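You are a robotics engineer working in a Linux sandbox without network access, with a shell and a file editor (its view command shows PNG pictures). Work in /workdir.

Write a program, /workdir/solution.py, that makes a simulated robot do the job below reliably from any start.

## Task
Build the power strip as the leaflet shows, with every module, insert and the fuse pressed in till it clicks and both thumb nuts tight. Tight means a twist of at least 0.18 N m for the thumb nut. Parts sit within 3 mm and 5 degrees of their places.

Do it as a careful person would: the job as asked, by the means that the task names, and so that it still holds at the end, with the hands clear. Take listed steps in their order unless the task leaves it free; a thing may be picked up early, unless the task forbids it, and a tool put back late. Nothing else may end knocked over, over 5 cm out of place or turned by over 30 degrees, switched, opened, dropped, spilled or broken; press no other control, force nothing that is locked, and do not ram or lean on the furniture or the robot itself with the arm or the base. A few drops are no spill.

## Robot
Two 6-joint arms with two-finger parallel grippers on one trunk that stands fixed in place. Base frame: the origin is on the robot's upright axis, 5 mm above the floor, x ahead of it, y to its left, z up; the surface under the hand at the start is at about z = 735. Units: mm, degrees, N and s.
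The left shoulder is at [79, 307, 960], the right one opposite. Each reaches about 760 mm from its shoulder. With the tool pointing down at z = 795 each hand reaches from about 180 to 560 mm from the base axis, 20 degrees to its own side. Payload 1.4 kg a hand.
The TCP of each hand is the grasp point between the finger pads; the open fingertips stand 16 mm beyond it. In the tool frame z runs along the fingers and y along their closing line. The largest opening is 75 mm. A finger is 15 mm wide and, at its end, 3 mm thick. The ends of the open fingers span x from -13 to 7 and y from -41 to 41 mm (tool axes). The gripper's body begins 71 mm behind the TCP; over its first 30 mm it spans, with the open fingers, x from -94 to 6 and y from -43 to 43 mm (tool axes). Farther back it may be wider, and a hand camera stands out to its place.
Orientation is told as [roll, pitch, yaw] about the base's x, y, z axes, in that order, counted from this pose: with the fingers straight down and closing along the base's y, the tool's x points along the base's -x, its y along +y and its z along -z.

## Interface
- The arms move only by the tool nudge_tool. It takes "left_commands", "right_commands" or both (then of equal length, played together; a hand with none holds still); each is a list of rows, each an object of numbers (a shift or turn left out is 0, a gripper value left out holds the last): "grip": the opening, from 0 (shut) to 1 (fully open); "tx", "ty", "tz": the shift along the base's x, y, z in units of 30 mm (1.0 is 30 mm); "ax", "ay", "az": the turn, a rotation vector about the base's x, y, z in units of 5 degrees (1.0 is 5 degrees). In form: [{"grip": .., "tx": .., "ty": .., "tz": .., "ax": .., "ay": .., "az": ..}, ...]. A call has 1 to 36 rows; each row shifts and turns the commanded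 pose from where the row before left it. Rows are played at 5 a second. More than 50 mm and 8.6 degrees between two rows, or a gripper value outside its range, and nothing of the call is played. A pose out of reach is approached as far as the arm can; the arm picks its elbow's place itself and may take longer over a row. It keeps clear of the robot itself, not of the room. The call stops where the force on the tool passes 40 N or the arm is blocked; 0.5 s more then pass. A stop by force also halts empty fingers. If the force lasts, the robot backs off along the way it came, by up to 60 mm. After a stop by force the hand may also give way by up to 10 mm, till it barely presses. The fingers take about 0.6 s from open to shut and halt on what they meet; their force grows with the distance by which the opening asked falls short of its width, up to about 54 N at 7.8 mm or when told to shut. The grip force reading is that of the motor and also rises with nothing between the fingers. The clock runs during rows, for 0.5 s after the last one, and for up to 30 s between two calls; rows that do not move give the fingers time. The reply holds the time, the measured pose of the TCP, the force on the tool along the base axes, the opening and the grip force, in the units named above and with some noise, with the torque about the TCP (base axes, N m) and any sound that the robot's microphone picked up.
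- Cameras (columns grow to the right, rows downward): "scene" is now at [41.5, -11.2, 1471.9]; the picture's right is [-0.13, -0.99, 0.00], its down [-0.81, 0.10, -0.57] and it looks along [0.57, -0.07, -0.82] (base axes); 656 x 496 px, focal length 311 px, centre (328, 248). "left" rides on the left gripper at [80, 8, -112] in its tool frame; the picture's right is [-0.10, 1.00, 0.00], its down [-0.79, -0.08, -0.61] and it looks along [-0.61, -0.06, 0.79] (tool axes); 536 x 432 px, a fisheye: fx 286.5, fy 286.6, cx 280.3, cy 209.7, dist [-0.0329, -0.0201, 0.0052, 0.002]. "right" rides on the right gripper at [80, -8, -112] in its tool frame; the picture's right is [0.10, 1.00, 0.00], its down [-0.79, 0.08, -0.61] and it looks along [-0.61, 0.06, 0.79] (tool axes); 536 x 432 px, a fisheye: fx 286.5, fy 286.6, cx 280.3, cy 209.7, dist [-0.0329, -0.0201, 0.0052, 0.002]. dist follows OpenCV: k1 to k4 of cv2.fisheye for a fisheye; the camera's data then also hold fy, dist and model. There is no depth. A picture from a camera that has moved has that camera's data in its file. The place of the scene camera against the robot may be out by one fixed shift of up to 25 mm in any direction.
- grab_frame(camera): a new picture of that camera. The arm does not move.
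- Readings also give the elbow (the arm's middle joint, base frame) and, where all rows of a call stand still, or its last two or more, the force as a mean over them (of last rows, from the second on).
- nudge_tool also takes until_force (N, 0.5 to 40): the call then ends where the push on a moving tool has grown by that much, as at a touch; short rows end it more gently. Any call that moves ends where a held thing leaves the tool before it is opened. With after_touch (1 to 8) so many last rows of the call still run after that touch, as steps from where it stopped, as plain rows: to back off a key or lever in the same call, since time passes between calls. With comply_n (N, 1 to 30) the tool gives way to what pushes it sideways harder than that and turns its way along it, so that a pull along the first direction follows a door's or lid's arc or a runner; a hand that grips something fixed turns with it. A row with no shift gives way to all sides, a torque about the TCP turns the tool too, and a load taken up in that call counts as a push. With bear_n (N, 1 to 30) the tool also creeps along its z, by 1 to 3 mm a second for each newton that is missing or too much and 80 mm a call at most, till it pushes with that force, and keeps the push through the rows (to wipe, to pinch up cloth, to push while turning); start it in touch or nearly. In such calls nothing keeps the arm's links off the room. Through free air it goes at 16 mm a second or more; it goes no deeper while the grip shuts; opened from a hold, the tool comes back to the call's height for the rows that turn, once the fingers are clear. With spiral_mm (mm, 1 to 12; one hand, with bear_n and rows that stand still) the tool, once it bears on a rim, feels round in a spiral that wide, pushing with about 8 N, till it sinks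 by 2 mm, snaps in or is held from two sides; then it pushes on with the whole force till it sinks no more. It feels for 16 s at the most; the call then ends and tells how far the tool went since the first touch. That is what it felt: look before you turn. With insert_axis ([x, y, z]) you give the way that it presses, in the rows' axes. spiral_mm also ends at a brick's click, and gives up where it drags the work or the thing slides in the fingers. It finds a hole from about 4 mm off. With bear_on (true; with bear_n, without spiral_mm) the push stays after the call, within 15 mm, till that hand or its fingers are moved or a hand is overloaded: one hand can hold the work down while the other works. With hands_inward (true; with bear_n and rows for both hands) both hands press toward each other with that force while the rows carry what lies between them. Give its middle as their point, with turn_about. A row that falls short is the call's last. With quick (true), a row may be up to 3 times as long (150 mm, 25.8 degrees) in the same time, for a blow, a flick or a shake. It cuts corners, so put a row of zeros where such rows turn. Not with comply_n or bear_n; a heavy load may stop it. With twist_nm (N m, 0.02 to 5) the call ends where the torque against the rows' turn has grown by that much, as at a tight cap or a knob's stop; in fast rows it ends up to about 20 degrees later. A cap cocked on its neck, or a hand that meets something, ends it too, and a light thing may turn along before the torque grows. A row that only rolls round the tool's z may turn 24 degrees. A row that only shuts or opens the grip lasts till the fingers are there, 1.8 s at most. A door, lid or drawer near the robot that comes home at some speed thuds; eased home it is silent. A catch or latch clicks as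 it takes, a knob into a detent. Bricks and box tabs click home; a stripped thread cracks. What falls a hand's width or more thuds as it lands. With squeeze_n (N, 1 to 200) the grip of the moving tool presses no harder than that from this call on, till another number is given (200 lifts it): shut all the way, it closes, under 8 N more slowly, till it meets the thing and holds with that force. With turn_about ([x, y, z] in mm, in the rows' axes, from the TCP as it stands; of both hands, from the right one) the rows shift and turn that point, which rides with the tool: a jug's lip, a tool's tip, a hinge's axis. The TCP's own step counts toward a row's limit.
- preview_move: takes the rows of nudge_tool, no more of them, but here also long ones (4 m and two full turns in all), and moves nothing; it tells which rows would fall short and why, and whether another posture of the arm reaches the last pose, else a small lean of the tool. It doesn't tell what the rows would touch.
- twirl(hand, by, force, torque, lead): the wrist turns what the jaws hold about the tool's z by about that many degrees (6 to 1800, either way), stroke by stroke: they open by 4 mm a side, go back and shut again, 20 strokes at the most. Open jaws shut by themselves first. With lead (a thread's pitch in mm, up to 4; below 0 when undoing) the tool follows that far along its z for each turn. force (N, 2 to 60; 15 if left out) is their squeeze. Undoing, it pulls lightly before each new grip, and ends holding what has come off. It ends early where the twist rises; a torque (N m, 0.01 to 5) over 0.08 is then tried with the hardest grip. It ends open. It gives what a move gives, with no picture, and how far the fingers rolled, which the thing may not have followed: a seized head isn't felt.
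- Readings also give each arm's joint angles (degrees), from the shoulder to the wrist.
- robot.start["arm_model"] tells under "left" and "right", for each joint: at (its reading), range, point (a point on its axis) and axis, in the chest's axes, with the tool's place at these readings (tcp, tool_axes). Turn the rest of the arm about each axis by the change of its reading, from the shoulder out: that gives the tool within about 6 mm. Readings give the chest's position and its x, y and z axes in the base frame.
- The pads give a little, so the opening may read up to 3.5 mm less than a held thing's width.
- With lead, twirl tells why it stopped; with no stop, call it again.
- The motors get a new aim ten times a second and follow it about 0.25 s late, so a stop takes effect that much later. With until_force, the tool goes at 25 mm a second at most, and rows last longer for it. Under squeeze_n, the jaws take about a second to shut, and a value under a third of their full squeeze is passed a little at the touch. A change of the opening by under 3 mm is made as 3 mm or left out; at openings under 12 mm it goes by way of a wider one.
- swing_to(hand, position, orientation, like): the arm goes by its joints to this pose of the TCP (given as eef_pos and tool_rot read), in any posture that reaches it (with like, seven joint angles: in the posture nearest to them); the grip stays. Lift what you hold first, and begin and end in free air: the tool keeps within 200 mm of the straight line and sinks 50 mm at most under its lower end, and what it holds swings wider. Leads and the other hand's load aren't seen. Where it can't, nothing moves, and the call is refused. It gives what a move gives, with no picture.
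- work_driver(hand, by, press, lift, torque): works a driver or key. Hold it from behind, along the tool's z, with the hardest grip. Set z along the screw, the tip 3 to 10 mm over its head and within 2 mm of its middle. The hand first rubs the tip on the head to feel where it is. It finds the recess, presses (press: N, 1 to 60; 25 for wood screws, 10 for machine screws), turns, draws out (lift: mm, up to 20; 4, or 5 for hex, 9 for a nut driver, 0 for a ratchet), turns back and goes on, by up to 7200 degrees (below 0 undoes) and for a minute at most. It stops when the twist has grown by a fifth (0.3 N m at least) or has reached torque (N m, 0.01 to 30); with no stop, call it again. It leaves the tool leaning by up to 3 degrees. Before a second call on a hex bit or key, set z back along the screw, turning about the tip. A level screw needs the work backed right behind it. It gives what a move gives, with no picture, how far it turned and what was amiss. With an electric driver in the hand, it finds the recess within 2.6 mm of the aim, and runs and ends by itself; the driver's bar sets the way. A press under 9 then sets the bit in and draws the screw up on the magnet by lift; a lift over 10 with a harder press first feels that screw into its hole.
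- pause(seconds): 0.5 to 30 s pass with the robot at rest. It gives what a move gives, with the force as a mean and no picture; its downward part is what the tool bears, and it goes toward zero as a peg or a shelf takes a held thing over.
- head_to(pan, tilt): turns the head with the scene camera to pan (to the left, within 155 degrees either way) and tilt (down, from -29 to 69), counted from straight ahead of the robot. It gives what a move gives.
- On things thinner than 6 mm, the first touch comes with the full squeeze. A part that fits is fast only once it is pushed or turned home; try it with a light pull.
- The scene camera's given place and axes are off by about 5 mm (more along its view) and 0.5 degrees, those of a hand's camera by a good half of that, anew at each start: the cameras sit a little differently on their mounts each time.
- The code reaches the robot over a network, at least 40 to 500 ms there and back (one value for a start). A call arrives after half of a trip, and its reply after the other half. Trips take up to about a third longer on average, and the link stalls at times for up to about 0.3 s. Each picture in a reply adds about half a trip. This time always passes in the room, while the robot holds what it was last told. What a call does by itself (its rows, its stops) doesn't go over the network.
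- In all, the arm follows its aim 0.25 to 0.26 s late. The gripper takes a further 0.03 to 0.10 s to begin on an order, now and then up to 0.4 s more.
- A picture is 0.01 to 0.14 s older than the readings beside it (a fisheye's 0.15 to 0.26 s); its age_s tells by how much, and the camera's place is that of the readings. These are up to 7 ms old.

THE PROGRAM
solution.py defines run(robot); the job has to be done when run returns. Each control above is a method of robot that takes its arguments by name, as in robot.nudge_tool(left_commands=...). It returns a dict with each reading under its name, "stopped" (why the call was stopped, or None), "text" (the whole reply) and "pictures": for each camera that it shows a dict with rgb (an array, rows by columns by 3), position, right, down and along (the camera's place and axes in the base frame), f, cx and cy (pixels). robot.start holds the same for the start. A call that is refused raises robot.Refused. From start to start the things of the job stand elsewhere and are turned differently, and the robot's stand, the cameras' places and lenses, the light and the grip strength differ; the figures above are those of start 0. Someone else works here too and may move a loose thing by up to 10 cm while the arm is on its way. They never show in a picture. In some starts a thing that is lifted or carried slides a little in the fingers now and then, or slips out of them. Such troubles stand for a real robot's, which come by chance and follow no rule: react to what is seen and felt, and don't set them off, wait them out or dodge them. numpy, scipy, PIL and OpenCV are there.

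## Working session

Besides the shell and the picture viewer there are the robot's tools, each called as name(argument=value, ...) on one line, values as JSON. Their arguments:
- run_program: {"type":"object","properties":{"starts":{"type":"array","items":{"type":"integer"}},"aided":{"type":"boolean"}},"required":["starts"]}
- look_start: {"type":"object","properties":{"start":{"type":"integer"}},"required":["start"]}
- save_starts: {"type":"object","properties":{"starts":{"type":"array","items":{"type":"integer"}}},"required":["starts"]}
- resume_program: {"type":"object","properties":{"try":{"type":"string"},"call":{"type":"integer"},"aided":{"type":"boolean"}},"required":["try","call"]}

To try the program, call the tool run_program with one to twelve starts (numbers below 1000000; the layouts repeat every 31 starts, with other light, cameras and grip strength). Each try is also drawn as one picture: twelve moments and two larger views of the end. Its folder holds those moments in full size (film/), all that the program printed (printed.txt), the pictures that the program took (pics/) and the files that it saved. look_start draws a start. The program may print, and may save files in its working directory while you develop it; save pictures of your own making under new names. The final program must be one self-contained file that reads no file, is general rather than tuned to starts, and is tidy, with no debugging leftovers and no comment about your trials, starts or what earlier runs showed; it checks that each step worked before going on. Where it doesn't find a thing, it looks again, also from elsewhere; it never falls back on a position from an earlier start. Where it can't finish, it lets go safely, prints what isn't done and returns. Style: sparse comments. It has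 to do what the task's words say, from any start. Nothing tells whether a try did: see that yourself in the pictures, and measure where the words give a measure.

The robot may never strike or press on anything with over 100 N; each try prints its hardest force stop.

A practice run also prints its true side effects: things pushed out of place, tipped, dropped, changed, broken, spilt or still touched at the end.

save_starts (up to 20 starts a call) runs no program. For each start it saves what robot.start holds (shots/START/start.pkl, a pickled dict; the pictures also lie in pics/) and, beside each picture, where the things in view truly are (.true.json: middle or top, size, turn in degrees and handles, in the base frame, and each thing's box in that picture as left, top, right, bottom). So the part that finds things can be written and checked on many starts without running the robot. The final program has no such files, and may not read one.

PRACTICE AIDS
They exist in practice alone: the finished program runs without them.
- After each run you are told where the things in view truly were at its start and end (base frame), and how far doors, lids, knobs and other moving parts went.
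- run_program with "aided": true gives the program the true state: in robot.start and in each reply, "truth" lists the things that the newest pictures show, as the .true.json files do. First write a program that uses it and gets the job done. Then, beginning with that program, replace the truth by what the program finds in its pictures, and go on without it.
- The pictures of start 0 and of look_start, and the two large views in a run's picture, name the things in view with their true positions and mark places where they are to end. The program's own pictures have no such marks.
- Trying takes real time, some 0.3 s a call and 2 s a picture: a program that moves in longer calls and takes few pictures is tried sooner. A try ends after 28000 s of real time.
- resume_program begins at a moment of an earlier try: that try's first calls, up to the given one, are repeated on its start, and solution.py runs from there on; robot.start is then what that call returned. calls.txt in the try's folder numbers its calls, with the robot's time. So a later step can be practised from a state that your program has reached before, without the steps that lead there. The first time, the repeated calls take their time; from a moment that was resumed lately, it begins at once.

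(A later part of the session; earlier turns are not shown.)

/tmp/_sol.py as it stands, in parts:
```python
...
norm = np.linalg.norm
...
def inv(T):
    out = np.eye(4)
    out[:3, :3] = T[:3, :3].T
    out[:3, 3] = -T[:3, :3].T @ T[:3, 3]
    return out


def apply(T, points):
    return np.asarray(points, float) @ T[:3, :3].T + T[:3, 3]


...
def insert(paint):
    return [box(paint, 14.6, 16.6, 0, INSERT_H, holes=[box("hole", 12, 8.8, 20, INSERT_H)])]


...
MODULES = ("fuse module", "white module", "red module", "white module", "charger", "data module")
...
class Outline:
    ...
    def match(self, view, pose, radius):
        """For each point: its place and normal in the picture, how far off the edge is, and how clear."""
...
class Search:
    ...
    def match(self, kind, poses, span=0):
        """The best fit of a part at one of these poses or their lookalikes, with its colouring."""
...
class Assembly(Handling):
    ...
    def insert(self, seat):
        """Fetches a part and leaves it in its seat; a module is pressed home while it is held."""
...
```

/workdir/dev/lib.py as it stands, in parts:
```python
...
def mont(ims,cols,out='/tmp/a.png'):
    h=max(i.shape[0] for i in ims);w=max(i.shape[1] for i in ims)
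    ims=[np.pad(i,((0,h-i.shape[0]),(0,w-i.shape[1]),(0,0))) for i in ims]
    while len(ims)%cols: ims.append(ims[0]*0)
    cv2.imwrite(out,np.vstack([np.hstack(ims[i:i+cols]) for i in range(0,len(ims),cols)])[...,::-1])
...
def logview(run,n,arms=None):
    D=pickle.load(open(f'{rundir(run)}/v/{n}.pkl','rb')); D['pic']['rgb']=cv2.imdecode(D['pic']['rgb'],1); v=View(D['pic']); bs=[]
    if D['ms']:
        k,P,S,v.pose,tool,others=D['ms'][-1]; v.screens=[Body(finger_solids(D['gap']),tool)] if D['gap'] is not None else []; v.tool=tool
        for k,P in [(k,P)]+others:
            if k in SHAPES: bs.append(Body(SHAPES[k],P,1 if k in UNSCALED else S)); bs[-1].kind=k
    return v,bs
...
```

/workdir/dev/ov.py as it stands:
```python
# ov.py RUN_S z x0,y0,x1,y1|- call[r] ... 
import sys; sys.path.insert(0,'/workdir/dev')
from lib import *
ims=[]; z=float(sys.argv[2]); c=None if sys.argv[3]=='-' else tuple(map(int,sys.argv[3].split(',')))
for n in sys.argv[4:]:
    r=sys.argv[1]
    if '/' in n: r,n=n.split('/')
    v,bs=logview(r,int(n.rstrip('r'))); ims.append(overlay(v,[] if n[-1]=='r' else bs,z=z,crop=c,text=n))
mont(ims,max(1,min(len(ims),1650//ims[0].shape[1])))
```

```bash
cd /workdir; export OMP_NUM_THREADS=1; V=1 python dev/lg.py 045_100 234 243; python dev/lg.py 045_100 68 211 | cut -c1-520; python dev/ov.py 45_100 2.4 100,60,440,330 242 242r 264 264r; cat src/e_arm.py | sed -n 60,147p
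```

```text
 s1[-1.2 -.5 -.2] gap 40.9 [-1.5 -.6 0] @238 cha .76 492 [-.5 .1 .1] @238 cha .97 104 [0 .5 0] s2[-.7 -.2 -.2] @242 cha .73 558 @242 cha .96 122

== 68 survey 250s
68 take fuse right at [337 -549 743] w 41.5 lean 18 -> 18 [528 -30.2 749] final 7 s1[.5 -.2 -1.1] gap 41.2 [.1 -1.3 .1] @76 cha .96 530 [2.5 1.6 1.3] s2[-1 -.1 -1.3] 82L[-3.2 -.9 7.3] F10[-4.8 -1.2 7] 87L[-1.7 -1.4 5.7] F10[-2.7 -.9 3.9] F13[-2.2 -1.5 2.9] *snap* F16[-2 -1.3 -1.3] 94 admit (0) 0 [-5.9 -5.7 1.4] 0
== 94 fuse 313s
94 take white left at [406 297 743] w 41.5 lean 0 -> 0 [380 50 743] stage 11.5 s2[.8 .3 -.3] gap 40.9 [-.2 -1.4 0] s1[-1.8 1.2 -.1]
112 take white right at [377 51.2 743] w 41.5 lean 12 -> 12 [514 -72.4 749] final 6.2 @116 whi .89 109 [3.3 1.1 .5] s1[.6 -.2 .9] gap 40.9 [1 .2 -.1] s2[.6 0 -.9] 127L[1 .1 10] F10[3.6 .6 4] *snap* F13[2.2 -1 -.4] 133 admit (0) 0 [-5.4 -5.8 .4] 1
== 133 white 396s
133 take red right at [394 -466 744] w 41.5 lean -18 -> -18 [380 50 744] stage 16.4 s1[-.7 .1 .5] gap 40.9 [.6 -.3 .1] s2[-.3 .8 -1.8]
150 take red right at [380 50.3 744] w 41.6 lean 12 -> 12 [501 -114 750] final 6.1 s1[-.8 1 -.2] gap 40.9 [-2.5 -2.9 0] s2[-.1 .4 1.1] 163L[-2.2 0 9.8] F10[-3 -.9 7.1] F10[-2.7 -.7 7] 168L[.8 .5 9.7] F10[2.2 -.9 3.8] F13[2 0 2.8] *snap* F16[2 -1 -.7] 175 admit (0) 0 [-6 -5.3 .1] 1
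== 175 red 490s
175 take white right at [213 -358 744] w 43.4 lean -30 -> -30 [380 50 744] stage 13.7 s1[-.4 -.5 .6] gap 42.9 [-.9 -.1 0] s2[-.7 -.2 0]
191 take white right at [379 48.8 744] w 41.6 lean 6 -> 6 [487 -156 750] final 5.7 s1[-.7 -.4 -.1] gap 40.9 [-1.7 -3.5 -.3] s2[.3 .3 .1] 204L[1 -.3 9.8] F10[-1.4 -1 3.7] F13[.3 .2 2.9] *snap* F16[-.2 .1 -1.3] 211 admit (0) 0 [-5.5 -5 .9] 0
== 211 white 566s
211 take charger left at [510 140 743] w 41.6 lean 6 -> 6 [380 50 743] stage 11.1

def weight(side, q):
    """The torque of gravity on each joint."""
    chain = frames(side, q)[1:]
    spots = [(mass, frame[..., :3, :] @ np.r_[spot, 1]) for (mass, spot), frame in zip(MASSES, chain[1:])]
    levers = [sum(mass * (spot - frame[..., :3, 3]) for mass, spot in spots[max(i - 1, 0):]) for i, frame in enumerate(chain)]
    return np.stack([np.cross(lever, frame[..., :3, axis])[..., 2] for lever, frame, (_, axis) in zip(levers, chain, LINKS)], -1) / 102


def drag(side, q):
    """The degrees by which friction keeps each joint behind its aim."""
    return np.array([0.21, 0.15, 0.15, 0.33, 0.38, 0.34]) + np.repeat([0.066, 0.3], 3) * np.abs(weight(side, q))


def line(A, B, stride):
    """Poses from A (left out) to B, about so many millimetres apart."""
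    step = offset(A, B)
    n = int(np.ceil(max(norm(step[:3]), 4 * norm(step[3:]), 1e-3) / stride))
    return [moved(A, step * (i + 1) / n) for i in range(n)]


class Trouble(Exception):
    """Something has failed that another attempt may put right."""


class Arm:
    """Moves one arm in terms of its own readings, making up for the friction in its joints."""

    def __init__(self, robot, name):
        self.robot, self.name, self.side = robot, name, 1 if name == "left" else -1
        self.clicked, self.bias = False, 0
        self.read(robot.start)
        self.aim = self.q

    def read(self, reply):
        pose = shift(reply[self.name + "_eef_pos"])
        pose[:3, :3] = Rotation.from_euler("xyz", reply[self.name + "_tool_rot"], degrees=True).as_matrix()
        self.reply, self.pose = reply, pose @ DOWN
        self.q, self.gap = inverse(self.side, self.pose), reply[self.name + "_finger_gap"]
        self.force, self.twist = norm(reply[self.name + "_force"]), reply[self.name + "_ft_torque"][2]
        self.clicked |= any(sound in str(reply.get("heard")) for sound in ("snap", "click"))

    def play(self, aims=(), gap=None, rest=0, **options):
        """Sends the joints' aims, one to a row."""
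        rows = []
        for aim in np.clip(np.reshape(aims, (-1, 6)), LOWEST, HIGHEST):
            for n in itertools.count(1):
                poses = frames(self.side, np.linspace(self.aim, aim, n + 1))[-1]
                poses[:, :3, 3] = poses[:, :3, 3].round(1)   # the robot takes shifts in tenths of a millimetre
                steps = np.array([offset(a, b) for a, b in zip(poses, poses[1:])])
                if norm(steps[:, :3], axis=1).max() < 48 and norm(steps[:, 3:], axis=1).max() < 8.4:
                    break
            rows += [dict(zip(("tx", "ty", "tz", "ax", "ay", "az"), map(float, step / [30, 30, 30, 5, 5, 5])))
                     for step in steps]
            self.aim = aim
        rows += [{} for _ in range(rest)]
        if gap is not None:
            rows[0]["grip"] = float(np.clip(gap / OPEN, 0, 1))
        for first in range(0, len(rows), 36):
            try:
                self.read(self.robot.nudge_tool(**{self.name + "_commands": rows[first:first + 36]}, **options))
                complaint = self.reply["stopped"] or [self.reply[key] for key in self.reply if "out of reach" in key]
            except self.robot.Refused as refusal:
                complaint = f"refused: {refusal}"
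            if complaint:
                self.reset_aim()
                raise Trouble(f"the {self.name} arm stopped short: {complaint}")

    def reset_aim(self):
        """After a stop the robot's aim is unknown; a swing to where the hand is makes it known again."""
        pose = {"position": self.reply[self.name + "_eef_pos"], "orientation": self.reply[self.name + "_tool_rot"]}
        self.aim = self.q
        with contextlib.suppress(self.robot.Refused):
            self.read(self.robot.swing_to(hand=self.name, **pose))

    def follow(self, path, **options):
        """Goes along joint angles, of which the first are the present ones, with each aim ahead by its joint's drag."""
        self.play(path[1:] + drag(self.side, path[1:]) * np.tanh(25 * len(path) * np.diff(path, axis=0)), **options)

    def burden(self):
        """The weight on the hand, as told by the joints' sag after a rise."""
        give = strain(self.side, self.q, 12 * UP, UP)
        return (self.aim - self.q - np.copysign(drag(self.side, self.q), give)) @ give / (give @ give)

    def relax(self):
        self.play(np.linspace(self.aim, self.q, 4)[1:])
```

View /tmp/a.png

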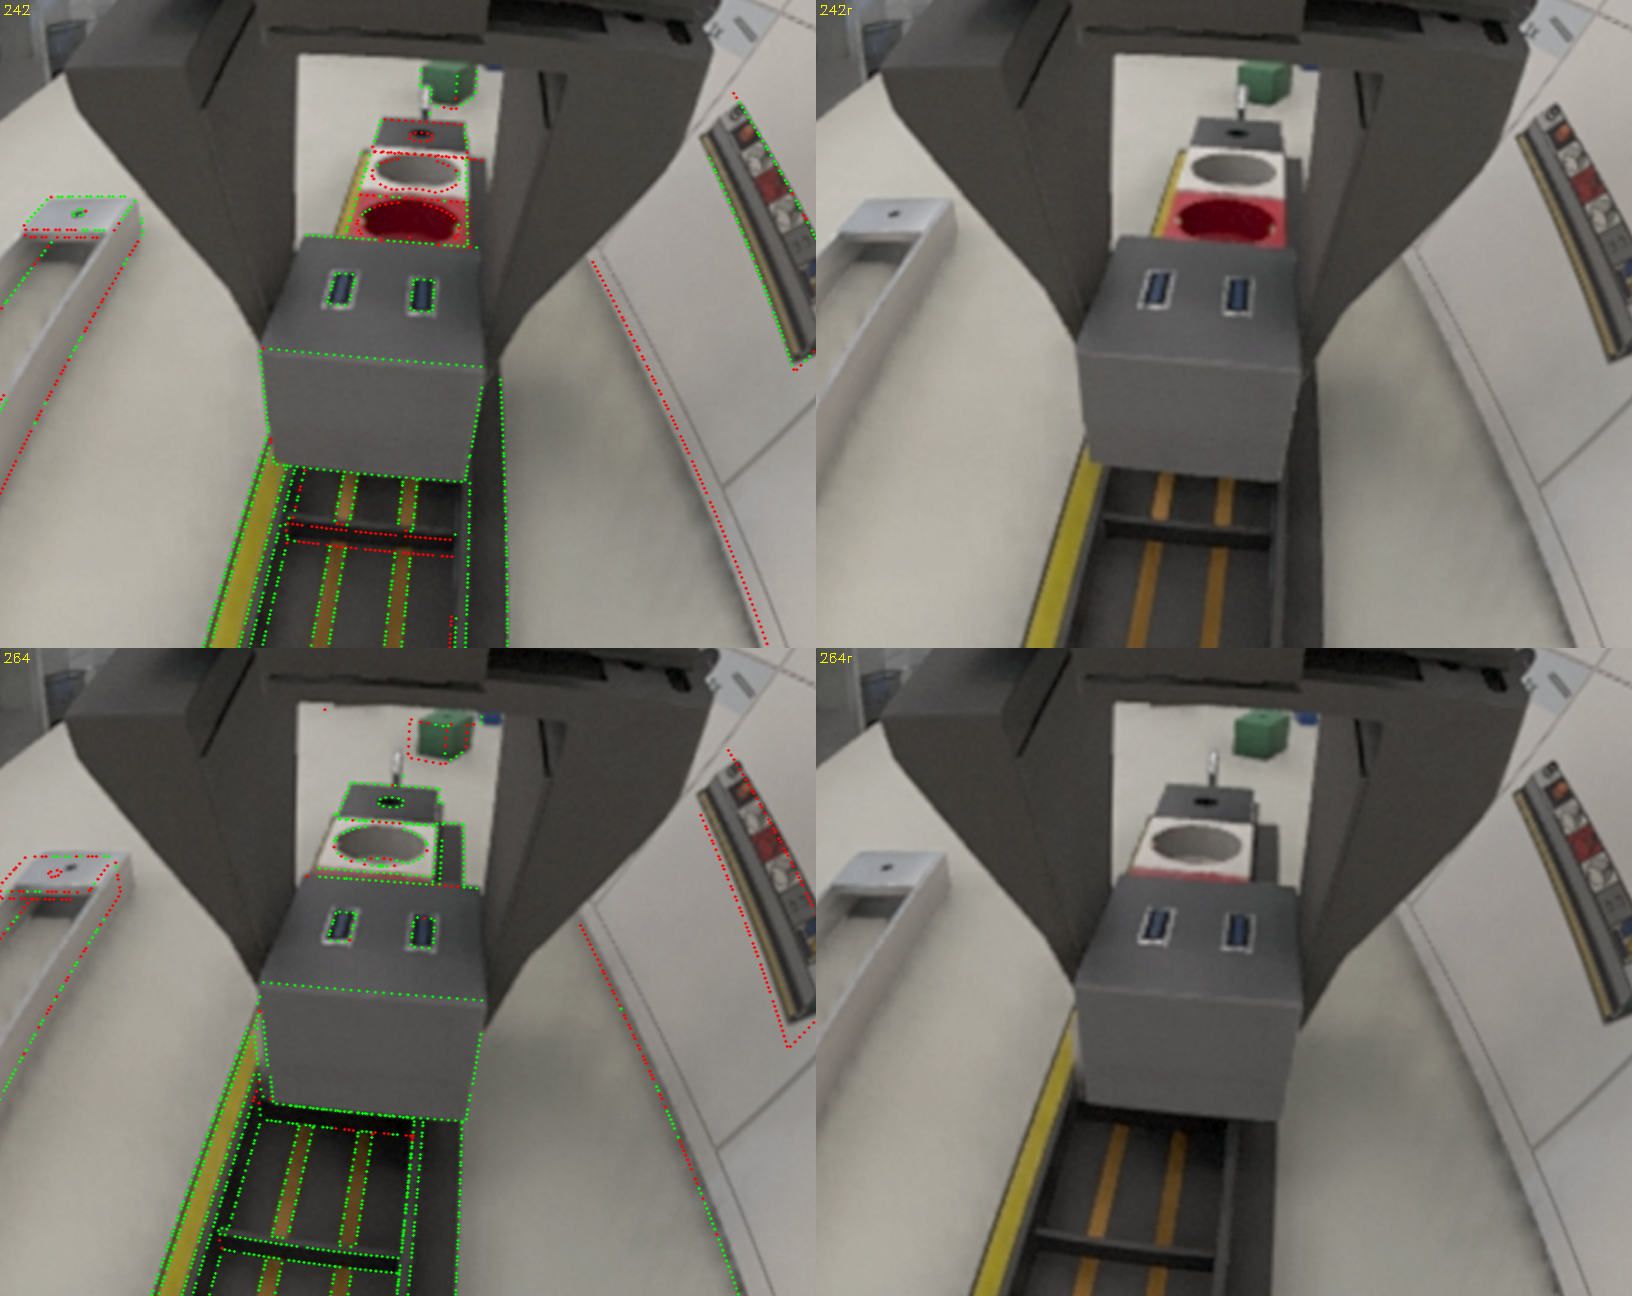

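```bash
cd /workdir; cat > dev/pr.py <<'E'
# press sequences
import sys,glob,re
for d in sorted(sum((glob.glob(f'/workdir/runs/{int(a):03d}_*') for a in sys.argv[2:]),[])):
    seq=[]; kind=''
    for l in list(open(d+'/log.txt'))+['']:
        m=re.match(r'\d+ take (.*) (left|right) at.*-> (\S+) ',l)
        if m: kind=m[1][:9]+' '+m[2][0]+m[3][:-2]
        m=re.match(r'\s+(\d+) press \(\d+\) F(\d+) \[(\S+) (\S+) (\S+)\]',l)
        if m: seq.append(f'{m[2]}:{m[5]}'); n=m[1]; top=int(m[2])
        elif 'snap' in l: seq.append('*')
        elif 'slow' not in l:
            if seq and top>=int(sys.argv[1]): print(d[-12:].split('/')[-1].replace('start',''),n,kind,*seq)
            seq=[]
E
python dev/pr.py 25 40 45; sed -n 1,58p src/e_arm.py; grep -n "def bear" -A14 src/i_rig.py
```

```text
040_76 300 data modu r42 10:4.7 13:4.0 16:1.9 19:2.4 22:3.4 25:2.5 28:-1.3 31:-1.9 13:1.7 16:2.4 19:2.4 22:2.9 25:1.0 28:-1.8 31:-1.7
040_79 260 red modul l48 17:7.7 17:5.7 13:4.4 16:4.5 19:3.8 22:5.0 25:1.5 28:1.0 31:0.3 13:3.2 16:3.0 19:2.4 22:4.4 25:3.3 28:0.3 31:0.6
045_100 257 charger r18 13:0.4 16:-2.7 19:-2.6 22:-2.7 25:-5.6 28:-6.9 31:-7.0 19:-2.7 22:-2.4 25:-4.0 28:-6.5 31:-6.8
045_100 289 charger r18 13:1.7 16:-1.3 19:-0.9 22:-1.1 25:-4.2 28:-5.5 31:-5.6 19:-1.0 22:-1.3 25:-3.6 28:-5.3 31:-5.8
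# ---------------------------------------------------------------- arms

LINKS = [((0, 0, 0), 2), ((20, 0, 0), 1), ((0, 0, 264), 1), ((-60, 0, 245), 1), ((0, 0, 74), 0), ((0, 0, 0), 2)]
TCP = np.array([44, 0, 166.4])
LOWEST, HIGHEST = np.array([-125, -75, 22, -88, -87, -117]), np.array([125, 110, 174, 88, 87, 117])
SPRING = np.radians([80, 80, 80, 10, 10, 10])   # N m per degree between a joint and its aim
MASSES = [(1.5, (0, 0, 130)), (1.0, (-50, 0, 120)), (0.45, (0, 0, 55)), (0.35, (0, 0, 5)), (0.6, (5, 0, 70))]
DOWN = np.diag([-1.0, 1, -1, 1])
OPEN = 75.0


def shoulder(side):
    return np.array([60.0, 300 * side, 960])


def frames(side, q):
    """The frames of the base, the six links and the tool."""
    chain = [shift(shoulder(side))]
    for (link, axis), a in zip(LINKS, np.transpose(q)):
        chain.append(chain[-1] @ shift(link) @ turn(axis, a))
    return chain + [chain[-1] @ shift(TCP)]


def room_of(q):
    """By how many degrees joint angles keep off the joints' ends."""
    return np.minimum(q - LOWEST, HIGHEST - q).min(-1)


def inverse(side, T):
    """Joint angles for one tool pose or many."""
    R = T[..., :3, :3]
    w = T[..., :3, 3] - R @ TCP - shoulder(side)
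    swing = np.arctan2(w[..., 1], w[..., 0])
    c, s = np.cos(swing)[..., None], np.sin(swing)[..., None]
    out, left = c * R[..., 0, :] + s * R[..., 1, :], c * R[..., 1, :] - s * R[..., 0, :]
    pitch = np.arctan2(out[..., 2], R[..., 2, 2]) % (2 * np.pi)
    r, z = np.hypot(w[..., 0], w[..., 1]) - 20 - 74 * np.sin(pitch), w[..., 2] - 74 * np.cos(pitch)
    upper, fore = 264, np.hypot(60, 245)
    cosine = (r * r + z * z - upper ** 2 - fore ** 2) / (2 * upper * fore)
    bend = np.arccos(np.clip(cosine, -1, 1))
    lift = np.arctan2(r, z) - np.arctan2(fore * np.sin(bend), upper + fore * np.cos(bend))
    elbow = bend + np.arctan2(60, 245)
    return np.degrees(np.stack([swing, lift, elbow, pitch - lift - elbow, np.arcsin(np.clip(-left[..., 2], -1, 1)),
                                np.arctan2(left[..., 0], left[..., 1])], -1))


def jacobian(side, q, point):
    """The step of a point, given in the tool frame, for one degree of each joint."""
    chain = frames(side, q)
    point = chain[-1][..., :3, :] @ np.r_[point, 1]
    columns = [(np.radians(np.cross(frame[..., :3, axis], point - frame[..., :3, 3])), frame[..., :3, axis])
               for frame, (_, axis) in zip(chain[1:], LINKS)]
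    return np.stack([np.concatenate(column, -1) for column in columns], -1)


def strain(side, q, point, force):
    """How far the joints' aims have to lie beyond q to exert a force at a point of the tool."""
    return np.degrees(force) / 1000 @ jacobian(side, q, point)[..., :3, :] / SPRING
110:    def bear(self, arm, tools, point, forces):
111-        """Aims at one true tool pose after the other while it pushes at a point of the tool."""
112-        aims = [arm.aim]
113-        for tool, force in zip(tools, np.broadcast_to(forces, (len(tools), 3))):
114-            ahead = strain(arm.side, inverse(arm.side, tool), point, force)
115-            ahead += np.clip(3 * ahead, *np.outer([-1, 1], drag(arm.side, arm.q)))
116-            aim = self.belief.joints(arm, tool, ahead) + ahead
117-            aims += list(np.linspace(aims[-1], aim, 3 + int(np.abs((aim - aims[-1]) / [1.5, 1.5, 1.5, 9, 9, 1.5]).max()))[1:])
118-        arm.play(aims[1:])
119-
120-    def picture(self, arm=None):
121-        camera = arm.name if arm else "scene"
122-        view = View(self.robot.grab_frame(camera=camera)["pictures"][camera], arm)
123-        if arm:
124-            self.belief.age(arm)
```

```bash
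cd /workdir; cat > solution.py <<'E'
def show(r,tag):
    print(tag,r.get('heard'),r.get('right_force'),r.get('right_finger_gap'))
    for t in r.get('truth') or []:
        if t['name'] in('charger module','module channel') or t['name']=='mains module' and t['centre'][1]<-120: print('  ',{k:v for k,v in t.items() if k not in('size','box')})
def run(robot):
    show(robot.grab_frame(camera='right'),'held')
    show(robot.nudge_tool(right_commands=[{'tz':.4}]*3+[{}]*2),'ease')
    show(robot.nudge_tool(right_commands=[{'grip':.66}]+[{}]*4),'open')
    show(robot.grab_frame(camera='right'),'free')
E
sed -n 278,282p runs/045_start100/calls.txt | cut -c1-200
```

```text
278 620.7 s nudge_tool
279 621.7 s nudge_tool
280 622.8 s nudge_tool
281 623.8 s nudge_tool
282 624.8 s nudge_tool
```

resume_program(try="045_start100", call=280, aided=true)

```text
start 100: the program ran to its end; ended at 627 s after 4 calls; force stops 0; side effects: strip channel is still touched; strip charger is still touched; picture: runs/046_start100/film.png
truly, at the start (base frame, mm): module channel middle [489.0, -141.0, 770.0], turned -108.0 degrees; end block middle [590.0, 136.0, 758.0], turned -40.0 degrees; end block middle [174.0, -465.0, 758.0], turned 168.0 degrees; strip cover middle [328.0, -194.0, 754.0], turned 77.0 degrees; fuse module middle [332.0, -550.0, 761.0], turned -30.0 degrees; mains module middle [406.0, 295.0, 761.0], turned -98.0 degrees; mains module middle [389.0, -467.0, 761.0], turned -88.0 degrees; mains module middle [208.0, -358.0, 761.0], turned -82.0 degrees; charger module middle [508.0, 138.0, 761.0], turned 11.0 degrees; data module middle [550.0, 294.0, 761.0], turned -92.0 degrees; data insert middle [654.0, 218.0, 751.0], turned -96.0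 degrees; data insert middle [697.0, 120.0, 751.0], turned 99.0 degrees; fuse carrier middle [366.0, -396.0, 752.0], turned -85.0 degrees; thumb nut middle [213.0, -275.0, 751.0], turned 104.0 degrees; thumb nut middle [466.0, -360.0, 751.0], turned 3.0 degrees; fuse block middle [250.0, -442.0, 753.0], turned -101.0 degrees
truly, at the end (base frame, mm): module channel middle [473.0, -156.0, 770.0], turned -108.0 degrees; end block middle [590.0, 136.0, 758.0], turned -40.0 degrees; strip cover middle [328.0, -194.0, 754.0], turned 77.0 degrees; fuse module middle [506.0, -50.0, 767.0], turned 72.0 degrees; mains module middle [493.0, -93.0, 767.0], turned -108.0 degrees; mains module middle [479.0, -135.0, 766.0], turned -108.0 degrees; mains module middle [466.0, -177.0, 766.0], turned 72.0 degrees; charger module middle [452.0, -220.0, 768.0], turned 72.0 degrees; data module middle [550.0, 294.0, 761.0], turned -92.0 degrees; data insert middle [654.0, 218.0, 751.0], turned -96.0 degrees; data insert middle [697.0, 120.0, 751.0], turned 99.0 degrees; fuse carrier middle [366.0, -396.0, 752.0], turned -85.0 degrees; thumb nut middle [213.0, -275.0, 751.0], turned 104.0 degrees; thumb nut middle [466.0, -360.0, 751.0], turned 3.0 degrees; power strip leaflet middle [664.0, -188.0, 877.0], turned -100.0 degrees; fuse block middle [250.0, -442.0, 753.0], turned -101.0 degrees
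held None None None
   {'name': 'module channel', 'centre': [473.0, -156.0, 770.0], 'yaw': -108.0, 'tilt': 0, 'foot_top_z': [744.0, 795.0]}
   {'name': 'mains module', 'centre': [480.0, -135.0, 766.0], 'yaw': -108.0, 'tilt': 0, 'foot_top_z': [750.0, 783.0]}
   {'name': 'mains module', 'centre': [466.0, -177.0, 766.0], 'yaw': 72.0, 'tilt': 0, 'foot_top_z': [750.0, 783.0]}
   {'name': 'charger module', 'centre': [453.0, -220.0, 768.0], 'yaw': 72.0, 'tilt': 1, 'foot_top_z': [751.0, 785.0]}
ease None [7.3, 2.7, 5.2] 40.8
   {'name': 'module channel', 'centre': [473.0, -156.0, 770.0], 'yaw': -108.0, 'tilt': 0, 'foot_top_z': [744.0, 795.0]}
   {'name': 'mains module', 'centre': [479.0, -135.0, 766.0], 'yaw': -108.0, 'tilt': 0, 'foot_top_z': [750.0, 783.0]}
   {'name': 'mains module', 'centre': [466.0, -177.0, 766.0], 'yaw': 72.0, 'tilt': 0, 'foot_top_z': [750.0, 783.0]}
   {'name': 'charger module', 'centre': [452.0, -220.0, 768.0], 'yaw': 72.0, 'tilt': 1, 'foot_top_z': [751.0, 785.0]}
open None [5.4, 1.8, 6.5] 50.1
   {'name': 'module channel', 'centre': [473.0, -156.0, 770.0], 'yaw': -108.0, 'tilt': 0, 'foot_top_z': [744.0, 795.0]}
   {'name': 'mains module', 'centre': [479.0, -135.0, 766.0], 'yaw': -108.0, 'tilt': 0, 'foot_top_z': [750.0, 783.0]}
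   {'name': 'mains module', 'centre': [466.0, -177.0, 766.0], 'yaw': 72.0, 'tilt': 0, 'foot_top_z': [750.0, 783.0]}
   {'name': 'charger module', 'centre': [452.0, -220.0, 768.0], 'yaw': 72.0, 'tilt': 1, 'foot_top_z': [751.0, 785.0]}
free None None None
   {'name': 'module channel', 'centre': [473.0, -156.0, 770.0], 'yaw': -108.0, 'tilt': 0, 'foot_top_z': [744.0, 795.0]}
   {'name': 'mains module', 'centre': [479.0, -135.0, 766.0], 'yaw': -108.0, 'tilt': 0, 'foot_top_z': [750.0, 783.0]}
   {'name': 'mains module', 'centre': [466.0, -177.0, 766.0], 'yaw': 72.0, 'tilt': 0, 'foot_top_z': [750.0, 783.0]}
   {'name': 'charger module', 'centre': [452.0, -220.0, 768.0], 'yaw': 72.0, 'tilt': 1, 'foot_top_z': [751.0, 785.0]}
```

```bash
cd /workdir; export OMP_NUM_THREADS=1; ls runs/046_start100/film runs/046_start100/pics; grep -n "BITE" src/*.py | head; python - <<'E'
import sys; sys.path.insert(0,'dev')
from lib import *
for n in (242,264):
    v,bs=logview('45_100',n); b=[b for b in bs if b.kind=='charger'][0]; T=inv(b.pose)@v.tool
    print(n,apply(T,[[7,20,16],[-5,20,16],[7,-20,16],[-5,-20,16]]),b.scale)
v,bs=logview('45_100',202); b=bs[0]; print(b.kind,apply(inv(b.pose)@v.tool,[[7,20,16],[-5,20,16]]))
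fs=sorted(glob.glob('runs/046_start100/film/*.png')); ims=[cv2.imread(f)[...,::-1] for f in fs[-2:]]+[cv2.resize(cv2.imread(f)[::-1,::-1,::-1],None,fx=1.5,fy=1.5) for f in sorted(glob.glob('runs/046_start100/pics/*right*.png'))[-2:]]
print([i.shape for i in ims]); mont([cv2.resize(i,(800,int(800*i.shape[0]/i.shape[1]))) for i in ims],2)
E
```

```text
runs/046_start100/film:
00_0s.png
01_34s.png
02_68s.png
03_99s.png
04_134s.png
05_175s.png
06_214s.png
07_274s.png
08_342s.png
09_429s.png
10_533s.png
11_627s.png

runs/046_start100/pics:
323_right.json
323_right.png
327_right.json
327_right.png
src/h_plan.py:5:BITE = 4.5          # how far the fingertips reach past the point that they hold
src/h_plan.py:14:    pads, tips = [(0, 16 - BITE, 0), (3.5, 12.5, 0.6), (-2.5, 12.5, 0.6)], [(5, 14, 1.5), (-4, 14, 1.5)]
src/k_job.py:381:            arc = shift(11 * UP) @ turn(2, np.arange(540, 0, -7.5)) @ turn(1, tilt) @ DOWN @ shift(0, 0, BITE - 16)
242 [[ -6.9   20.01  16.08]
 [  4.47  20.01  19.9 ]
 [ -6.91 -19.99  16.08]
 [  4.46 -19.99  19.91]] 0.9237318798521428
264 [[ -7.8   19.95  14.21]
 [  3.47  19.95  18.31]
 [ -7.78 -20.05  14.16]
 [  3.49 -20.05  18.26]] 0.9237593880484362Traceback (most recent call last):
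  File "<stdin>", line 6, in <module>
  File "/workdir/dev/lib.py", line 43, in logview
    D=pickle.load(open(f'{rundir(run)}/v/{n}.pkl','rb')); D['pic']['rgb']=cv2.imdecode(D['pic']['rgb'],1); v=View(D['pic']); bs=[]
                  ~~~~^^^^^^^^^^^^^^^^^^^^^^^^^^^^^^^^^
FileNotFoundError: [Errno 2] No such file or directory: '/workdir/runs/045_start100/v/202.pkl'
```

View /tmp/a.png

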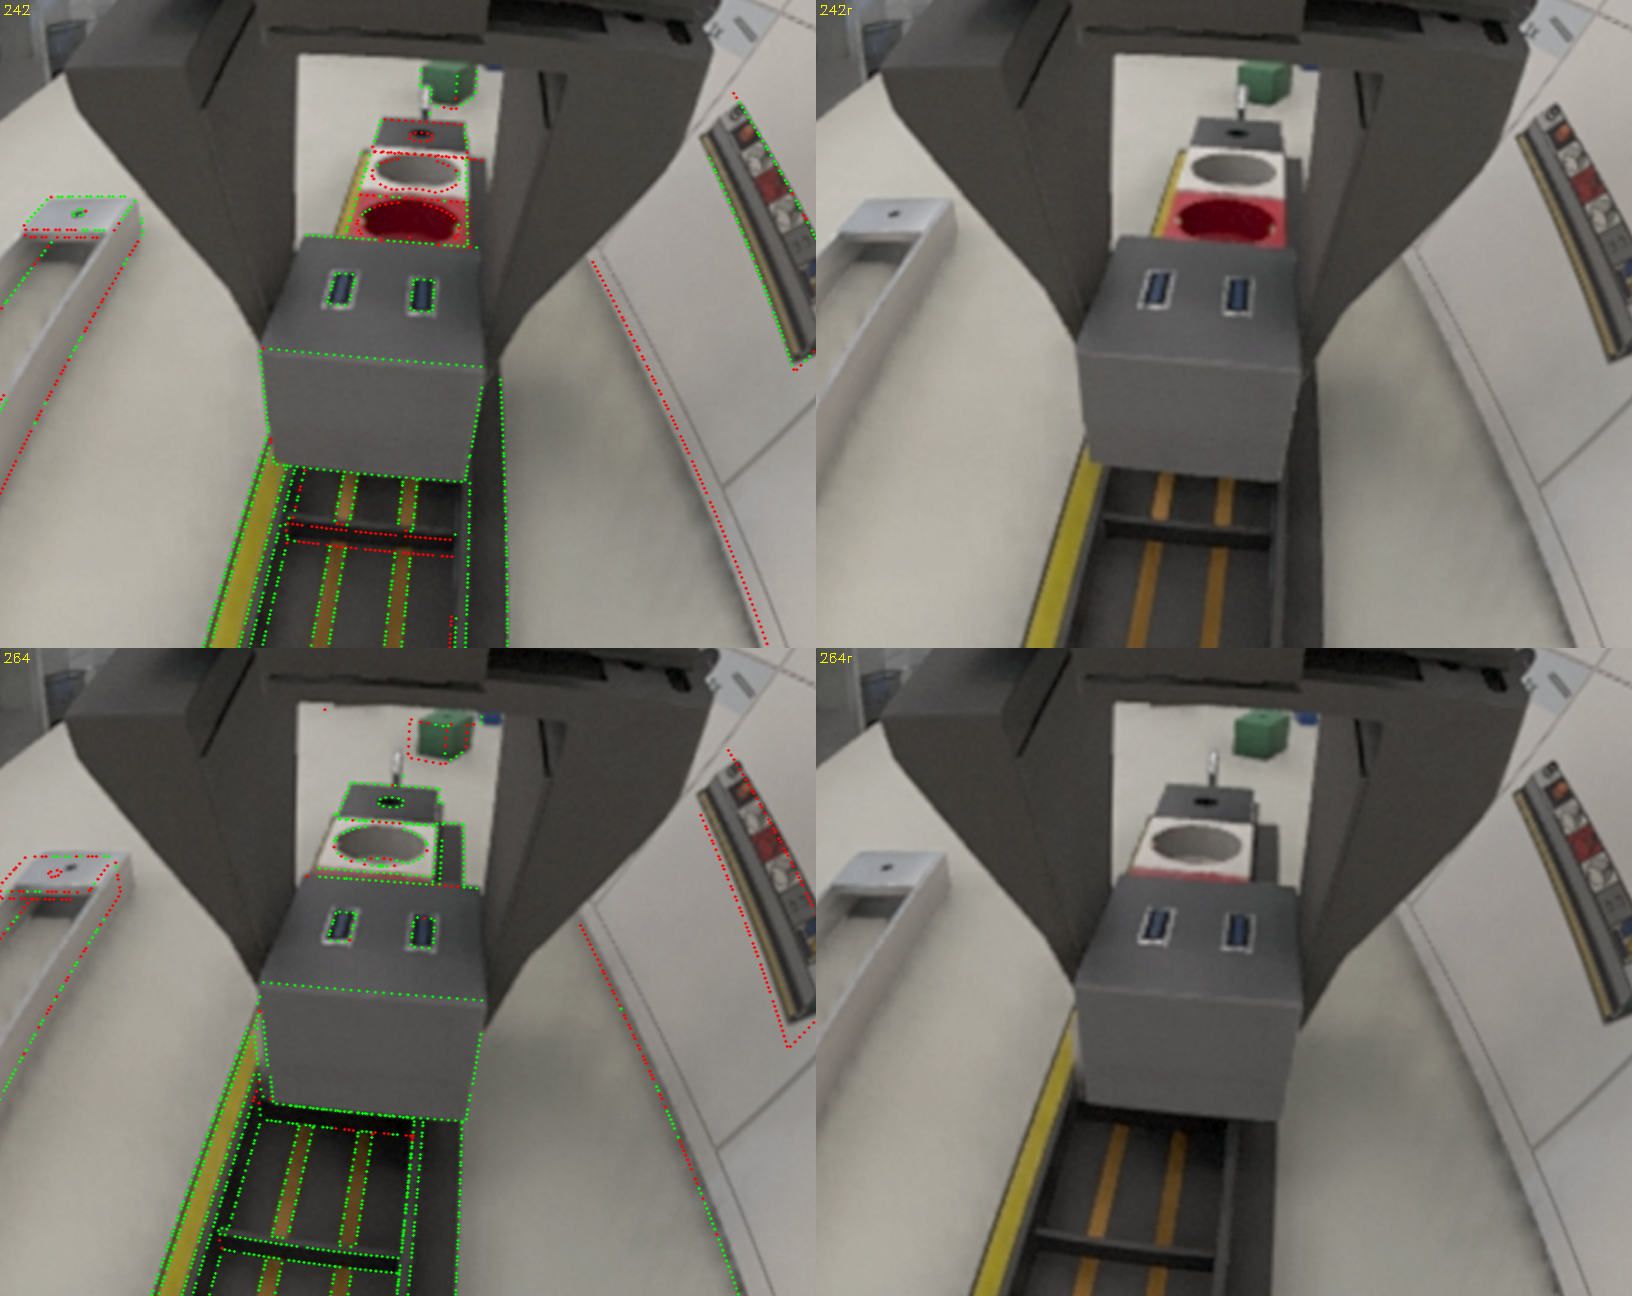

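```bash
cd /workdir; cat src/h_plan.py
```

```text
# ---------------------------------------------------------------- planning of grasps and regrasps

HOVER = 45.0        # height from which a hand looks and comes straight down
SPARE = 16.0        # by how much the open fingers are wider than what they take
BITE = 4.5          # how far the fingertips reach past the point that they hold
MOST_FORCE = 36.0
YAWS = turn(2, np.arange(0, 360, 15))
GRIP_HEIGHT = {"end block": 22, "blue insert": 21, "yellow insert": 21, "fuse": 26.5, "nut": 9.5, "cover": 10}


def grasps(kind, scale):
    """Tool poses in the part's frame, with the width between the fingers and a cost for holding it badly."""
    size, height = extent(kind) * scale, GRIP_HEIGHT.get(kind, 26) * scale
    pads, tips = [(0, 16 - BITE, 0), (3.5, 12.5, 0.6), (-2.5, 12.5, 0.6)], [(5, 14, 1.5), (-4, 14, 1.5)]
    if size[1] > 30:
        pads, tips = pads[:1], [(0, 22, 1.5), (7, 24, 3), (-6, 24, 3)]
    ways = [(shift(0, 0, height), size[1], 0, pads), (shift(0, 0, size[2] / 2) @ turn(0, 90), size[2], 2, pads + tips)]
    if kind == "cover":
        ways = [(shift(x, 0, height), size[1], 0, [*pads, (0, 15, 1)]) for x in np.linspace(-1, 1, 5) * (STUD_X * scale - 76)]
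    elif kind not in ROUND:
        ways.append((shift(0, 0, height) @ turn(2, 90), size[0], 0.5, pads))
        ways += [(shift(0, 0, height - 4) @ turn(2, 90 * i), size[1 - i], 0.5, tips) for i in (0, 1)]
    found = [(frame @ turn(2, flip) @ turn(1, tilt) @ DOWN @ shift(-x, 0, -z), width, cost + extra)
             for frame, width, cost, spots in ways for x, z, extra in spots for flip in (0, 180) for tilt in range(-180, 180, 6)]
    holds, widths, costs = (np.array(column) for column in zip(*found))
    blind = (kind == "cover") & (holds[:, 0, 3] * holds[:, 1, 1] > -55)     # the camera has neither end near it
    return holds, widths, costs + 6 * blind


def hand_points():
    """Points on the hand's skin for shut fingers; for each, which way it moves as they open."""
    points = []
    for z in (16, 13, 9, 5, 0, -5, -11, -18, -26, -34, -42, -50, -63):
        back, thick = np.interp(z, (-50, -33, 16), (-94, -54, -6)), np.interp(z, (-50, -9, 16), (30, 7, 2.5))
        for side in (-1, 1):
            points += [(x, side * (thick + SPARE / 2), z, side) for x in np.linspace(back, 7, 3 + int((7 - back) / 25))]
            points += [(x, side * y, z, side) for x in (back, 7) for y in (0, thick / 2 + SPARE / 4)]
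    points += [(x, y, -63, 0) for x in (-94, -60, -26, 7) for y in (-40, -13, 13, 40)]
    points += [(x, y, z, 0) for x, z in ((86, -106), (99, -120), (86, -134), (45, -118)) for y in (-20, 20)]
    points += [(-44 + r * np.cos(a), r * np.sin(a), z, 0) for r, z in ((45, -90), (32, -125), (50, -166), (45, -210))
               for a in np.arange(8) * np.pi / 4]
    return np.array(points)


HAND = hand_points()


def skin(tools, widths):
    points = HAND[:, :3] @ tools[:, :3, :3].transpose(0, 2, 1) + tools[:, None, :3, 3]
    return points + (np.reshape(widths, (-1, 1)) / 2 * HAND[:, 3])[..., None] * tools[:, None, :3, 1]


def off_trunk(points):
    """How far a set of points keeps off the beam and the arms' bases."""
    x, y, z = np.moveaxis(points, -1, 0)
    return np.minimum(np.maximum(x - 150, z - 895), np.maximum(np.hypot(x - 60, np.abs(y) - 300) - 63, z - 1050)).min(-1)


class Relief:
    """The heights of all that stands on the table, swollen by several margins."""
    CORNER, CELLS, CELL, MARGINS = np.array([-100, -900]), (550, 900), 2.0, (1, 4, 8, 14)
    BARE, VOID, CLUTTER = -99, -20, 48

    def __init__(self, table, ground, lumps):
        """The ground holds heights on the grid. Each lump is a set of points whose hull reaches down to the table."""
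        warp = np.c_[np.eye(2) * CELL, (GRID[0, 0, :2] - self.CORNER)[::-1]] / self.CELL
        ground = cv2.warpAffine(ground, warp, self.CELLS[::-1], flags=cv2.INTER_NEAREST, borderValue=self.VOID)
        self.table, heights = table, np.zeros(self.CELLS, np.float32)
        beam = np.array([(x, y, 890) for x in (-100, 146) for y in (-900, 900)])
        bases = [shoulder(side) + 60 * turn(2, np.arange(0, 360, 30))[:, :3, 0] + 90 * UP for side in (-1, 1)]
        for lump in sorted([beam, *bases, *lumps], key=lambda points: points[:, 2].max()):
            hull = cv2.convexHull(((lump[:, :2] - self.CORNER) / self.CELL * 16)[:, ::-1].astype(np.int32))
            cv2.fillConvexPoly(heights, hull, float(lump[:, 2].max()), shift=4)
        heights = np.maximum(heights, ground + np.float32(table))
        discs = [cv2.getStructuringElement(cv2.MORPH_ELLIPSE, (int(m / self.CELL) * 2 + 1,) * 2) for m in self.MARGINS]
        self.maps = np.stack([cv2.dilate(heights, disc) + m for disc, m in zip(discs, self.MARGINS)], -1)
        self.room = cv2.distanceTransform((heights < table + self.BARE + 1).astype(np.uint8), cv2.DIST_L2, 5) * self.CELL

    def cell(self, points):
        index = np.clip(np.round((points[..., :2] - self.CORNER) / self.CELL).astype(int), 0, np.array(self.CELLS) - 1)
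        return index[..., 0], index[..., 1]

    def clearance(self, tools, points):
        """How high a set of points that rides with the tool stays over everything, at each tool pose."""
        points = points @ tools[:, :3, :3].transpose(0, 2, 1) + tools[:, None, :3, 3]
        return (points[..., 2] - np.maximum(self.maps[self.cell(points)][..., -1], self.table + 30)).min(1)

    def crowding(self, tools, widths):
        """A cost for how near the hand comes to things at each tool pose; infinite where it would touch."""
        points = skin(tools, widths)
        broken, tip = (points[..., 2:] < self.maps[self.cell(points)]).sum(-1), HAND[:, 2] > -30
        over = points[..., 2] - self.table
        cost = np.array([0, 0.05, 0.3, 1.2, np.inf])[broken[:, tip].max(1)]
        cost += np.array([0, 0.7, 3, np.inf, np.inf])[broken[:, ~tip].max(1)]
        return cost + pinch(over[:, tip].min(1), 1.2, 3) / 3 + pinch(over[:, ~tip].min(1), 5, 15)


def alike(tools, tool):
    """Which of some tool poses are turned much as another."""
    return np.einsum("...ab,ab->...", tools[..., :3, :3], tool[:3, :3]) > 2.97


def pinch(room, least, ample):
    """A cost that grows as some room shrinks from ample to the least that will do."""
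    return np.where(room < least, np.inf, 3 * np.clip((ample - room) / (ample - least), 0, 1) ** 2)


@dataclass
class Move:
    arm: Arm
    grasp: np.ndarray    # the tool's pose in the part's frame
    width: float
    skew: float
    target: np.ndarray   # where the part goes
    final: bool
    cost: float


class Planner:
    def __init__(self, belief, arms, relief):
        self.belief, self.arms, self.relief = belief, arms, relief

    def effort(self, arm, tools, widths, force=0.0):
        """A cost for working at each tool pose, coming from above and pressing down; infinite where it can't be."""
        q, above = (inverse(arm.side, raised(tools, height)) for height in (0, HOVER))
        lean = np.degrees(np.arccos(np.clip(-tools[:, 2, 2], -1, 1)))
        cost = (lean / 45) ** 2 + (q[:, 4] / 70) ** 2 + (q[:, 5] / 200) ** 2 + pinch(q[:, 2], 0, 70)
        cost += pinch(room_of(q), 1, 12) / 2 + pinch(room_of(above), -1, 4) / 3
        for i in np.array_split(np.flatnonzero(cost < np.inf), 1 + len(cost) // 2000):
            cost[i] += self.relief.crowding(tools[i], np.broadcast_to(widths, len(cost))[i])
            i = i[cost[i] < np.inf]
            read = self.belief.readings(arm, q[i], rounds=2)
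            cost[i] += pinch(room_of(read), 2.5, 12) / 2 + pinch(room_of(read + above[i] - q[i]), -2, 4) / 3
            cost[i] += pinch(off_trunk(skin(frames(arm.side, read)[-1], np.broadcast_to(widths, len(cost))[i])), 13, 25)
            if force:   # fitting a part wants a steep view and an arm that isn't stretched
                cost[i] += pinch(room_of(read + strain(arm.side, q[i], 12 * UP, -force * UP)), -1, 4)
                cost[i] += pinch(-tools[i, 2, :3] @ unit([-0.56, 0, 1]), -0.1, 0.95) * 1.5 + pinch(read[:, 2], 24, 55)
                cost[i] *= 1.4
        return cost

    def chart(self, poses, holds, widths, force=0.0):
        """The effort for each pose of a part, each arm and each grasp."""
        costs = np.full((len(poses), len(self.arms), len(holds)), np.inf, np.float32)
        ups = np.array(poses)[:, 2, :3]
        i, j = np.nonzero((np.abs(ups @ holds[:, :3, 1].T) < 0.17) & (ups @ holds[:, :3, 2].T < -0.42))
        for k, arm in enumerate(self.arms):
            costs[i, k, j] = self.effort(arm, np.array(poses)[i] @ holds[j], widths[j], force)
        return costs

    def first_move(self, part, goals, force, banned):
        """The first of the moves that best take a part to a goal, by way of free spots if need be.

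        Each goal is a pose with a cost."""
        kind, scale, pose = part.kind, self.belief.scale, self.belief.pose(part)
        holds, widths, flaws = grasps(kind, scale)
        targets = np.concatenate([goal @ twins(kind) for goal, _ in goals])
        to_go, finals = np.repeat([cost for _, cost in goals], len(twins(kind))), len(targets)
        places, toll = self.chart(targets, holds, widths, force), flaws + 5

        def best(skew=0):
            """With a skew the fingers close askew, which only does for moving the part as it lies."""
            askew = moved(pose, np.r_[0, 0, 0, skew * UP], middle_of(kind, scale, pose))
            spins = inv(pose) @ askew @ twins(kind)[:None if kind in ROUND else 1]
            picks = self.chart(pose @ spins, holds, widths + abs(skew) / 3)
            for arm, tool in banned:
                picks[:, self.arms.index(arm)] += 8 * alike(pose @ spins[:, None] @ holds, tool)
            barred = (np.arange(len(targets)) < finals) | (targets[:, 2, 2] - pose[2, 2] > 0.5)
            onward = places + np.where(barred & bool(skew), np.inf, to_go)[:, None, None]
            total = picks + toll + onward.min(0) + abs(skew) / 2
            spin, arm, hold = np.unravel_index(total.argmin(), total.shape)
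            target = onward[:, arm, hold].argmin()
            return Move(self.arms[arm], spins[spin] @ holds[hold], widths[hold] + abs(skew) / 3, abs(skew),
                        targets[target] @ inv(spins[spin]), target < finals, total.min())

        moves = [best()]
        if moves[0].cost > 11:
            lean = angle(pose[2, :3], UP)
            ways = [rest for rest in rests(kind, scale) if lean > 135 or min(angle(rest[2, :3], up) for up in (UP, pose[2, :3])) < 20]
            stages, risk = self.stages(kind, ways)
            staged = self.chart(stages, holds, widths)
            targets, places, to_go = np.r_[targets, stages], np.r_[places, staged], np.r_[to_go, np.full(len(stages), np.inf)]
            for _ in range(4):
                left = (staged + toll + (places + to_go[:, None, None]).min(0)).min((1, 2)).reshape(-1, len(YAWS))
                free = (kind in ROUND) & (np.abs(stages[::len(YAWS), 2, 2:3]) > 0.9)
                to_go[finals:] = np.where(free, left.min(1, keepdims=True), left).ravel() + risk
            moves = [best(skew) for skew in (0, -12, 12, -24, 24)[:1 if kind == "cover" else None]]
        return min(moves, key=lambda move: move.cost)

    def stages(self, kind, ways):
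        """Poses in which a part can be left at some well spread free spots, and a cost for each."""
        places = np.array(list(itertools.product(range(200, 640, 10), range(-450, 450, 10))), float)
        merit = 3 * np.minimum(self.relief.room[self.relief.cell(places)], 60) - 0.1 * norm(places - [380, 0], axis=1)
        spots, apart = [], np.full(len(places), 150.0)
        for _ in range(12):
            spots.append(places[(merit + apart).argmax()])
            apart = np.minimum(apart, norm(places - spots[-1], axis=1))
        stages = np.concatenate([shift(*spot, self.belief.table) @ YAWS @ rest for rest in ways for spot in spots])
        length, width, height = extent(kind) * self.belief.scale
        spine = np.array([(x, 0, height / 2, 1) for x in np.linspace(-1, 1, 9) * (length - width) / 2])
        room = self.relief.room[self.relief.cell(spine @ stages.transpose(0, 2, 1))].min(1) - np.hypot(width, height) / 2
        return stages, pinch(room, 6, 45) + (kind == "fuse") * stages[:, 2, 2] * 4
```

```bash
cd /workdir; export OMP_NUM_THREADS=1; cat > dev/tc.py <<'E'
import sys,re; sys.path.insert(0,'/workdir/dev')
from lib import *
for d in sorted(sum((glob.glob(f'/workdir/runs/{int(a):03d}_*') for a in sys.argv[1:]),[])):
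    r=d.split('/')[-1].replace('start',''); out=[]; last=None
    for l in open(d+'/log.txt'):
        m=re.match(r'\s+see (\d+) (\w+ module|charger)',l)
        if m: last=int(m[1])
        if ' lower ' in l and last:
            v,bs=logview(r,last); b=bs[0]; T=inv(b.pose)@v.tool
            if b.kind in MODULES and norm(T[:3,3])<50: out.append('%.1f'%(apply(T,[[7,20,16],[-5,20,16],[7,-20,16],[-5,-20,16]])[:,2].min()-13.4*b.scale))
            last=None
        if 'snap' in l: out.append('*')
    print(r,'%.2f'%b.scale,' '.join(out).replace(' *','*'))
E
python dev/tc.py 40 45
```

```text
040_64 1.08 7.0* 6.9* 7.9* 5.7*
040_70 1.02 6.8 6.7 6.7 6.7 5.0 4.9 4.3* 5.7* 6.1* 6.5 6.5 6.5 6.5 5.6* 2.7* 2.3*
040_72 0.93 5.6* 1.7* 4.1* 4.4* 2.8* 7.2****
040_73 1.02 4.3* 8.3* 7.7* 3.6* 6.4* 4.2 4.2****
040_74 1.05 5.4* 6.2* 7.5* 7.6* 6.4* 6.7****
040_75 0.99 4.6* 9.5* 8.0* 5.5* 4.2* 3.8****
040_76 0.99 4.3* 7.1* 6.1* 14.5* 3.4* 0.3***
040_77 1.02 7.5* 3.8* 5.2* 3.9* 5.9* 6.0****
040_78 1.08 4.9* 7.0* 6.4* 6.6* 8.2* 7.1****
040_79 1.05 3.6* 6.6* 3.8 3.8 3.8 7.6 7.7 7.8 7.8 6.5 6.5 6.5 6.5 6.8 6.8 6.8 6.8
040_81 1.02 7.5* 5.9* 3.0* 4.4* 3.6* 3.7****
040_82 0.95 7.9* 7.1* 7.2* 2.5 2.5* 4.2* 6.0****
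045_100 0.92 3.9* 5.6* 2.5* 2.8* 3.7 1.8
045_101 1.02 6.0* 4.7* 3.7* 4.8* 3.7* 3.8****
045_102 0.93 7.1* 6.7* 3.1* 4.9* 5.2* 0.6****
045_103 0.93 5.8* 2.4* 3.4* 4.7* 4.5* 5.7****
045_111 0.96 6.7* 4.5* 3.1* 8.8* 4.3* 11.8****
045_93 1.02 3.2* 8.5* 6.1* 3.8* 5.7* 7.7 9.8****
045_94 0.96 4.3* 7.4* 5.4* 6.3* 4.9* 4.1****
045_95 1.08 7.9* 7.5* 6.6* 6.7* 9.2* 5.8****
045_96 1.04 6.6* 4.9* 4.3* 5.2* 4.7*
045_97 0.93 5.4* 6.2* 4.2* 4.2* 4.7* 13.3****
045_98 0.94 2.7* 3.3* 3.9* 3.9* 3.1* 5.2****
045_99 0.95 9.0* 6.9* 5.0* 6.6* 5.4* 5.3****
```

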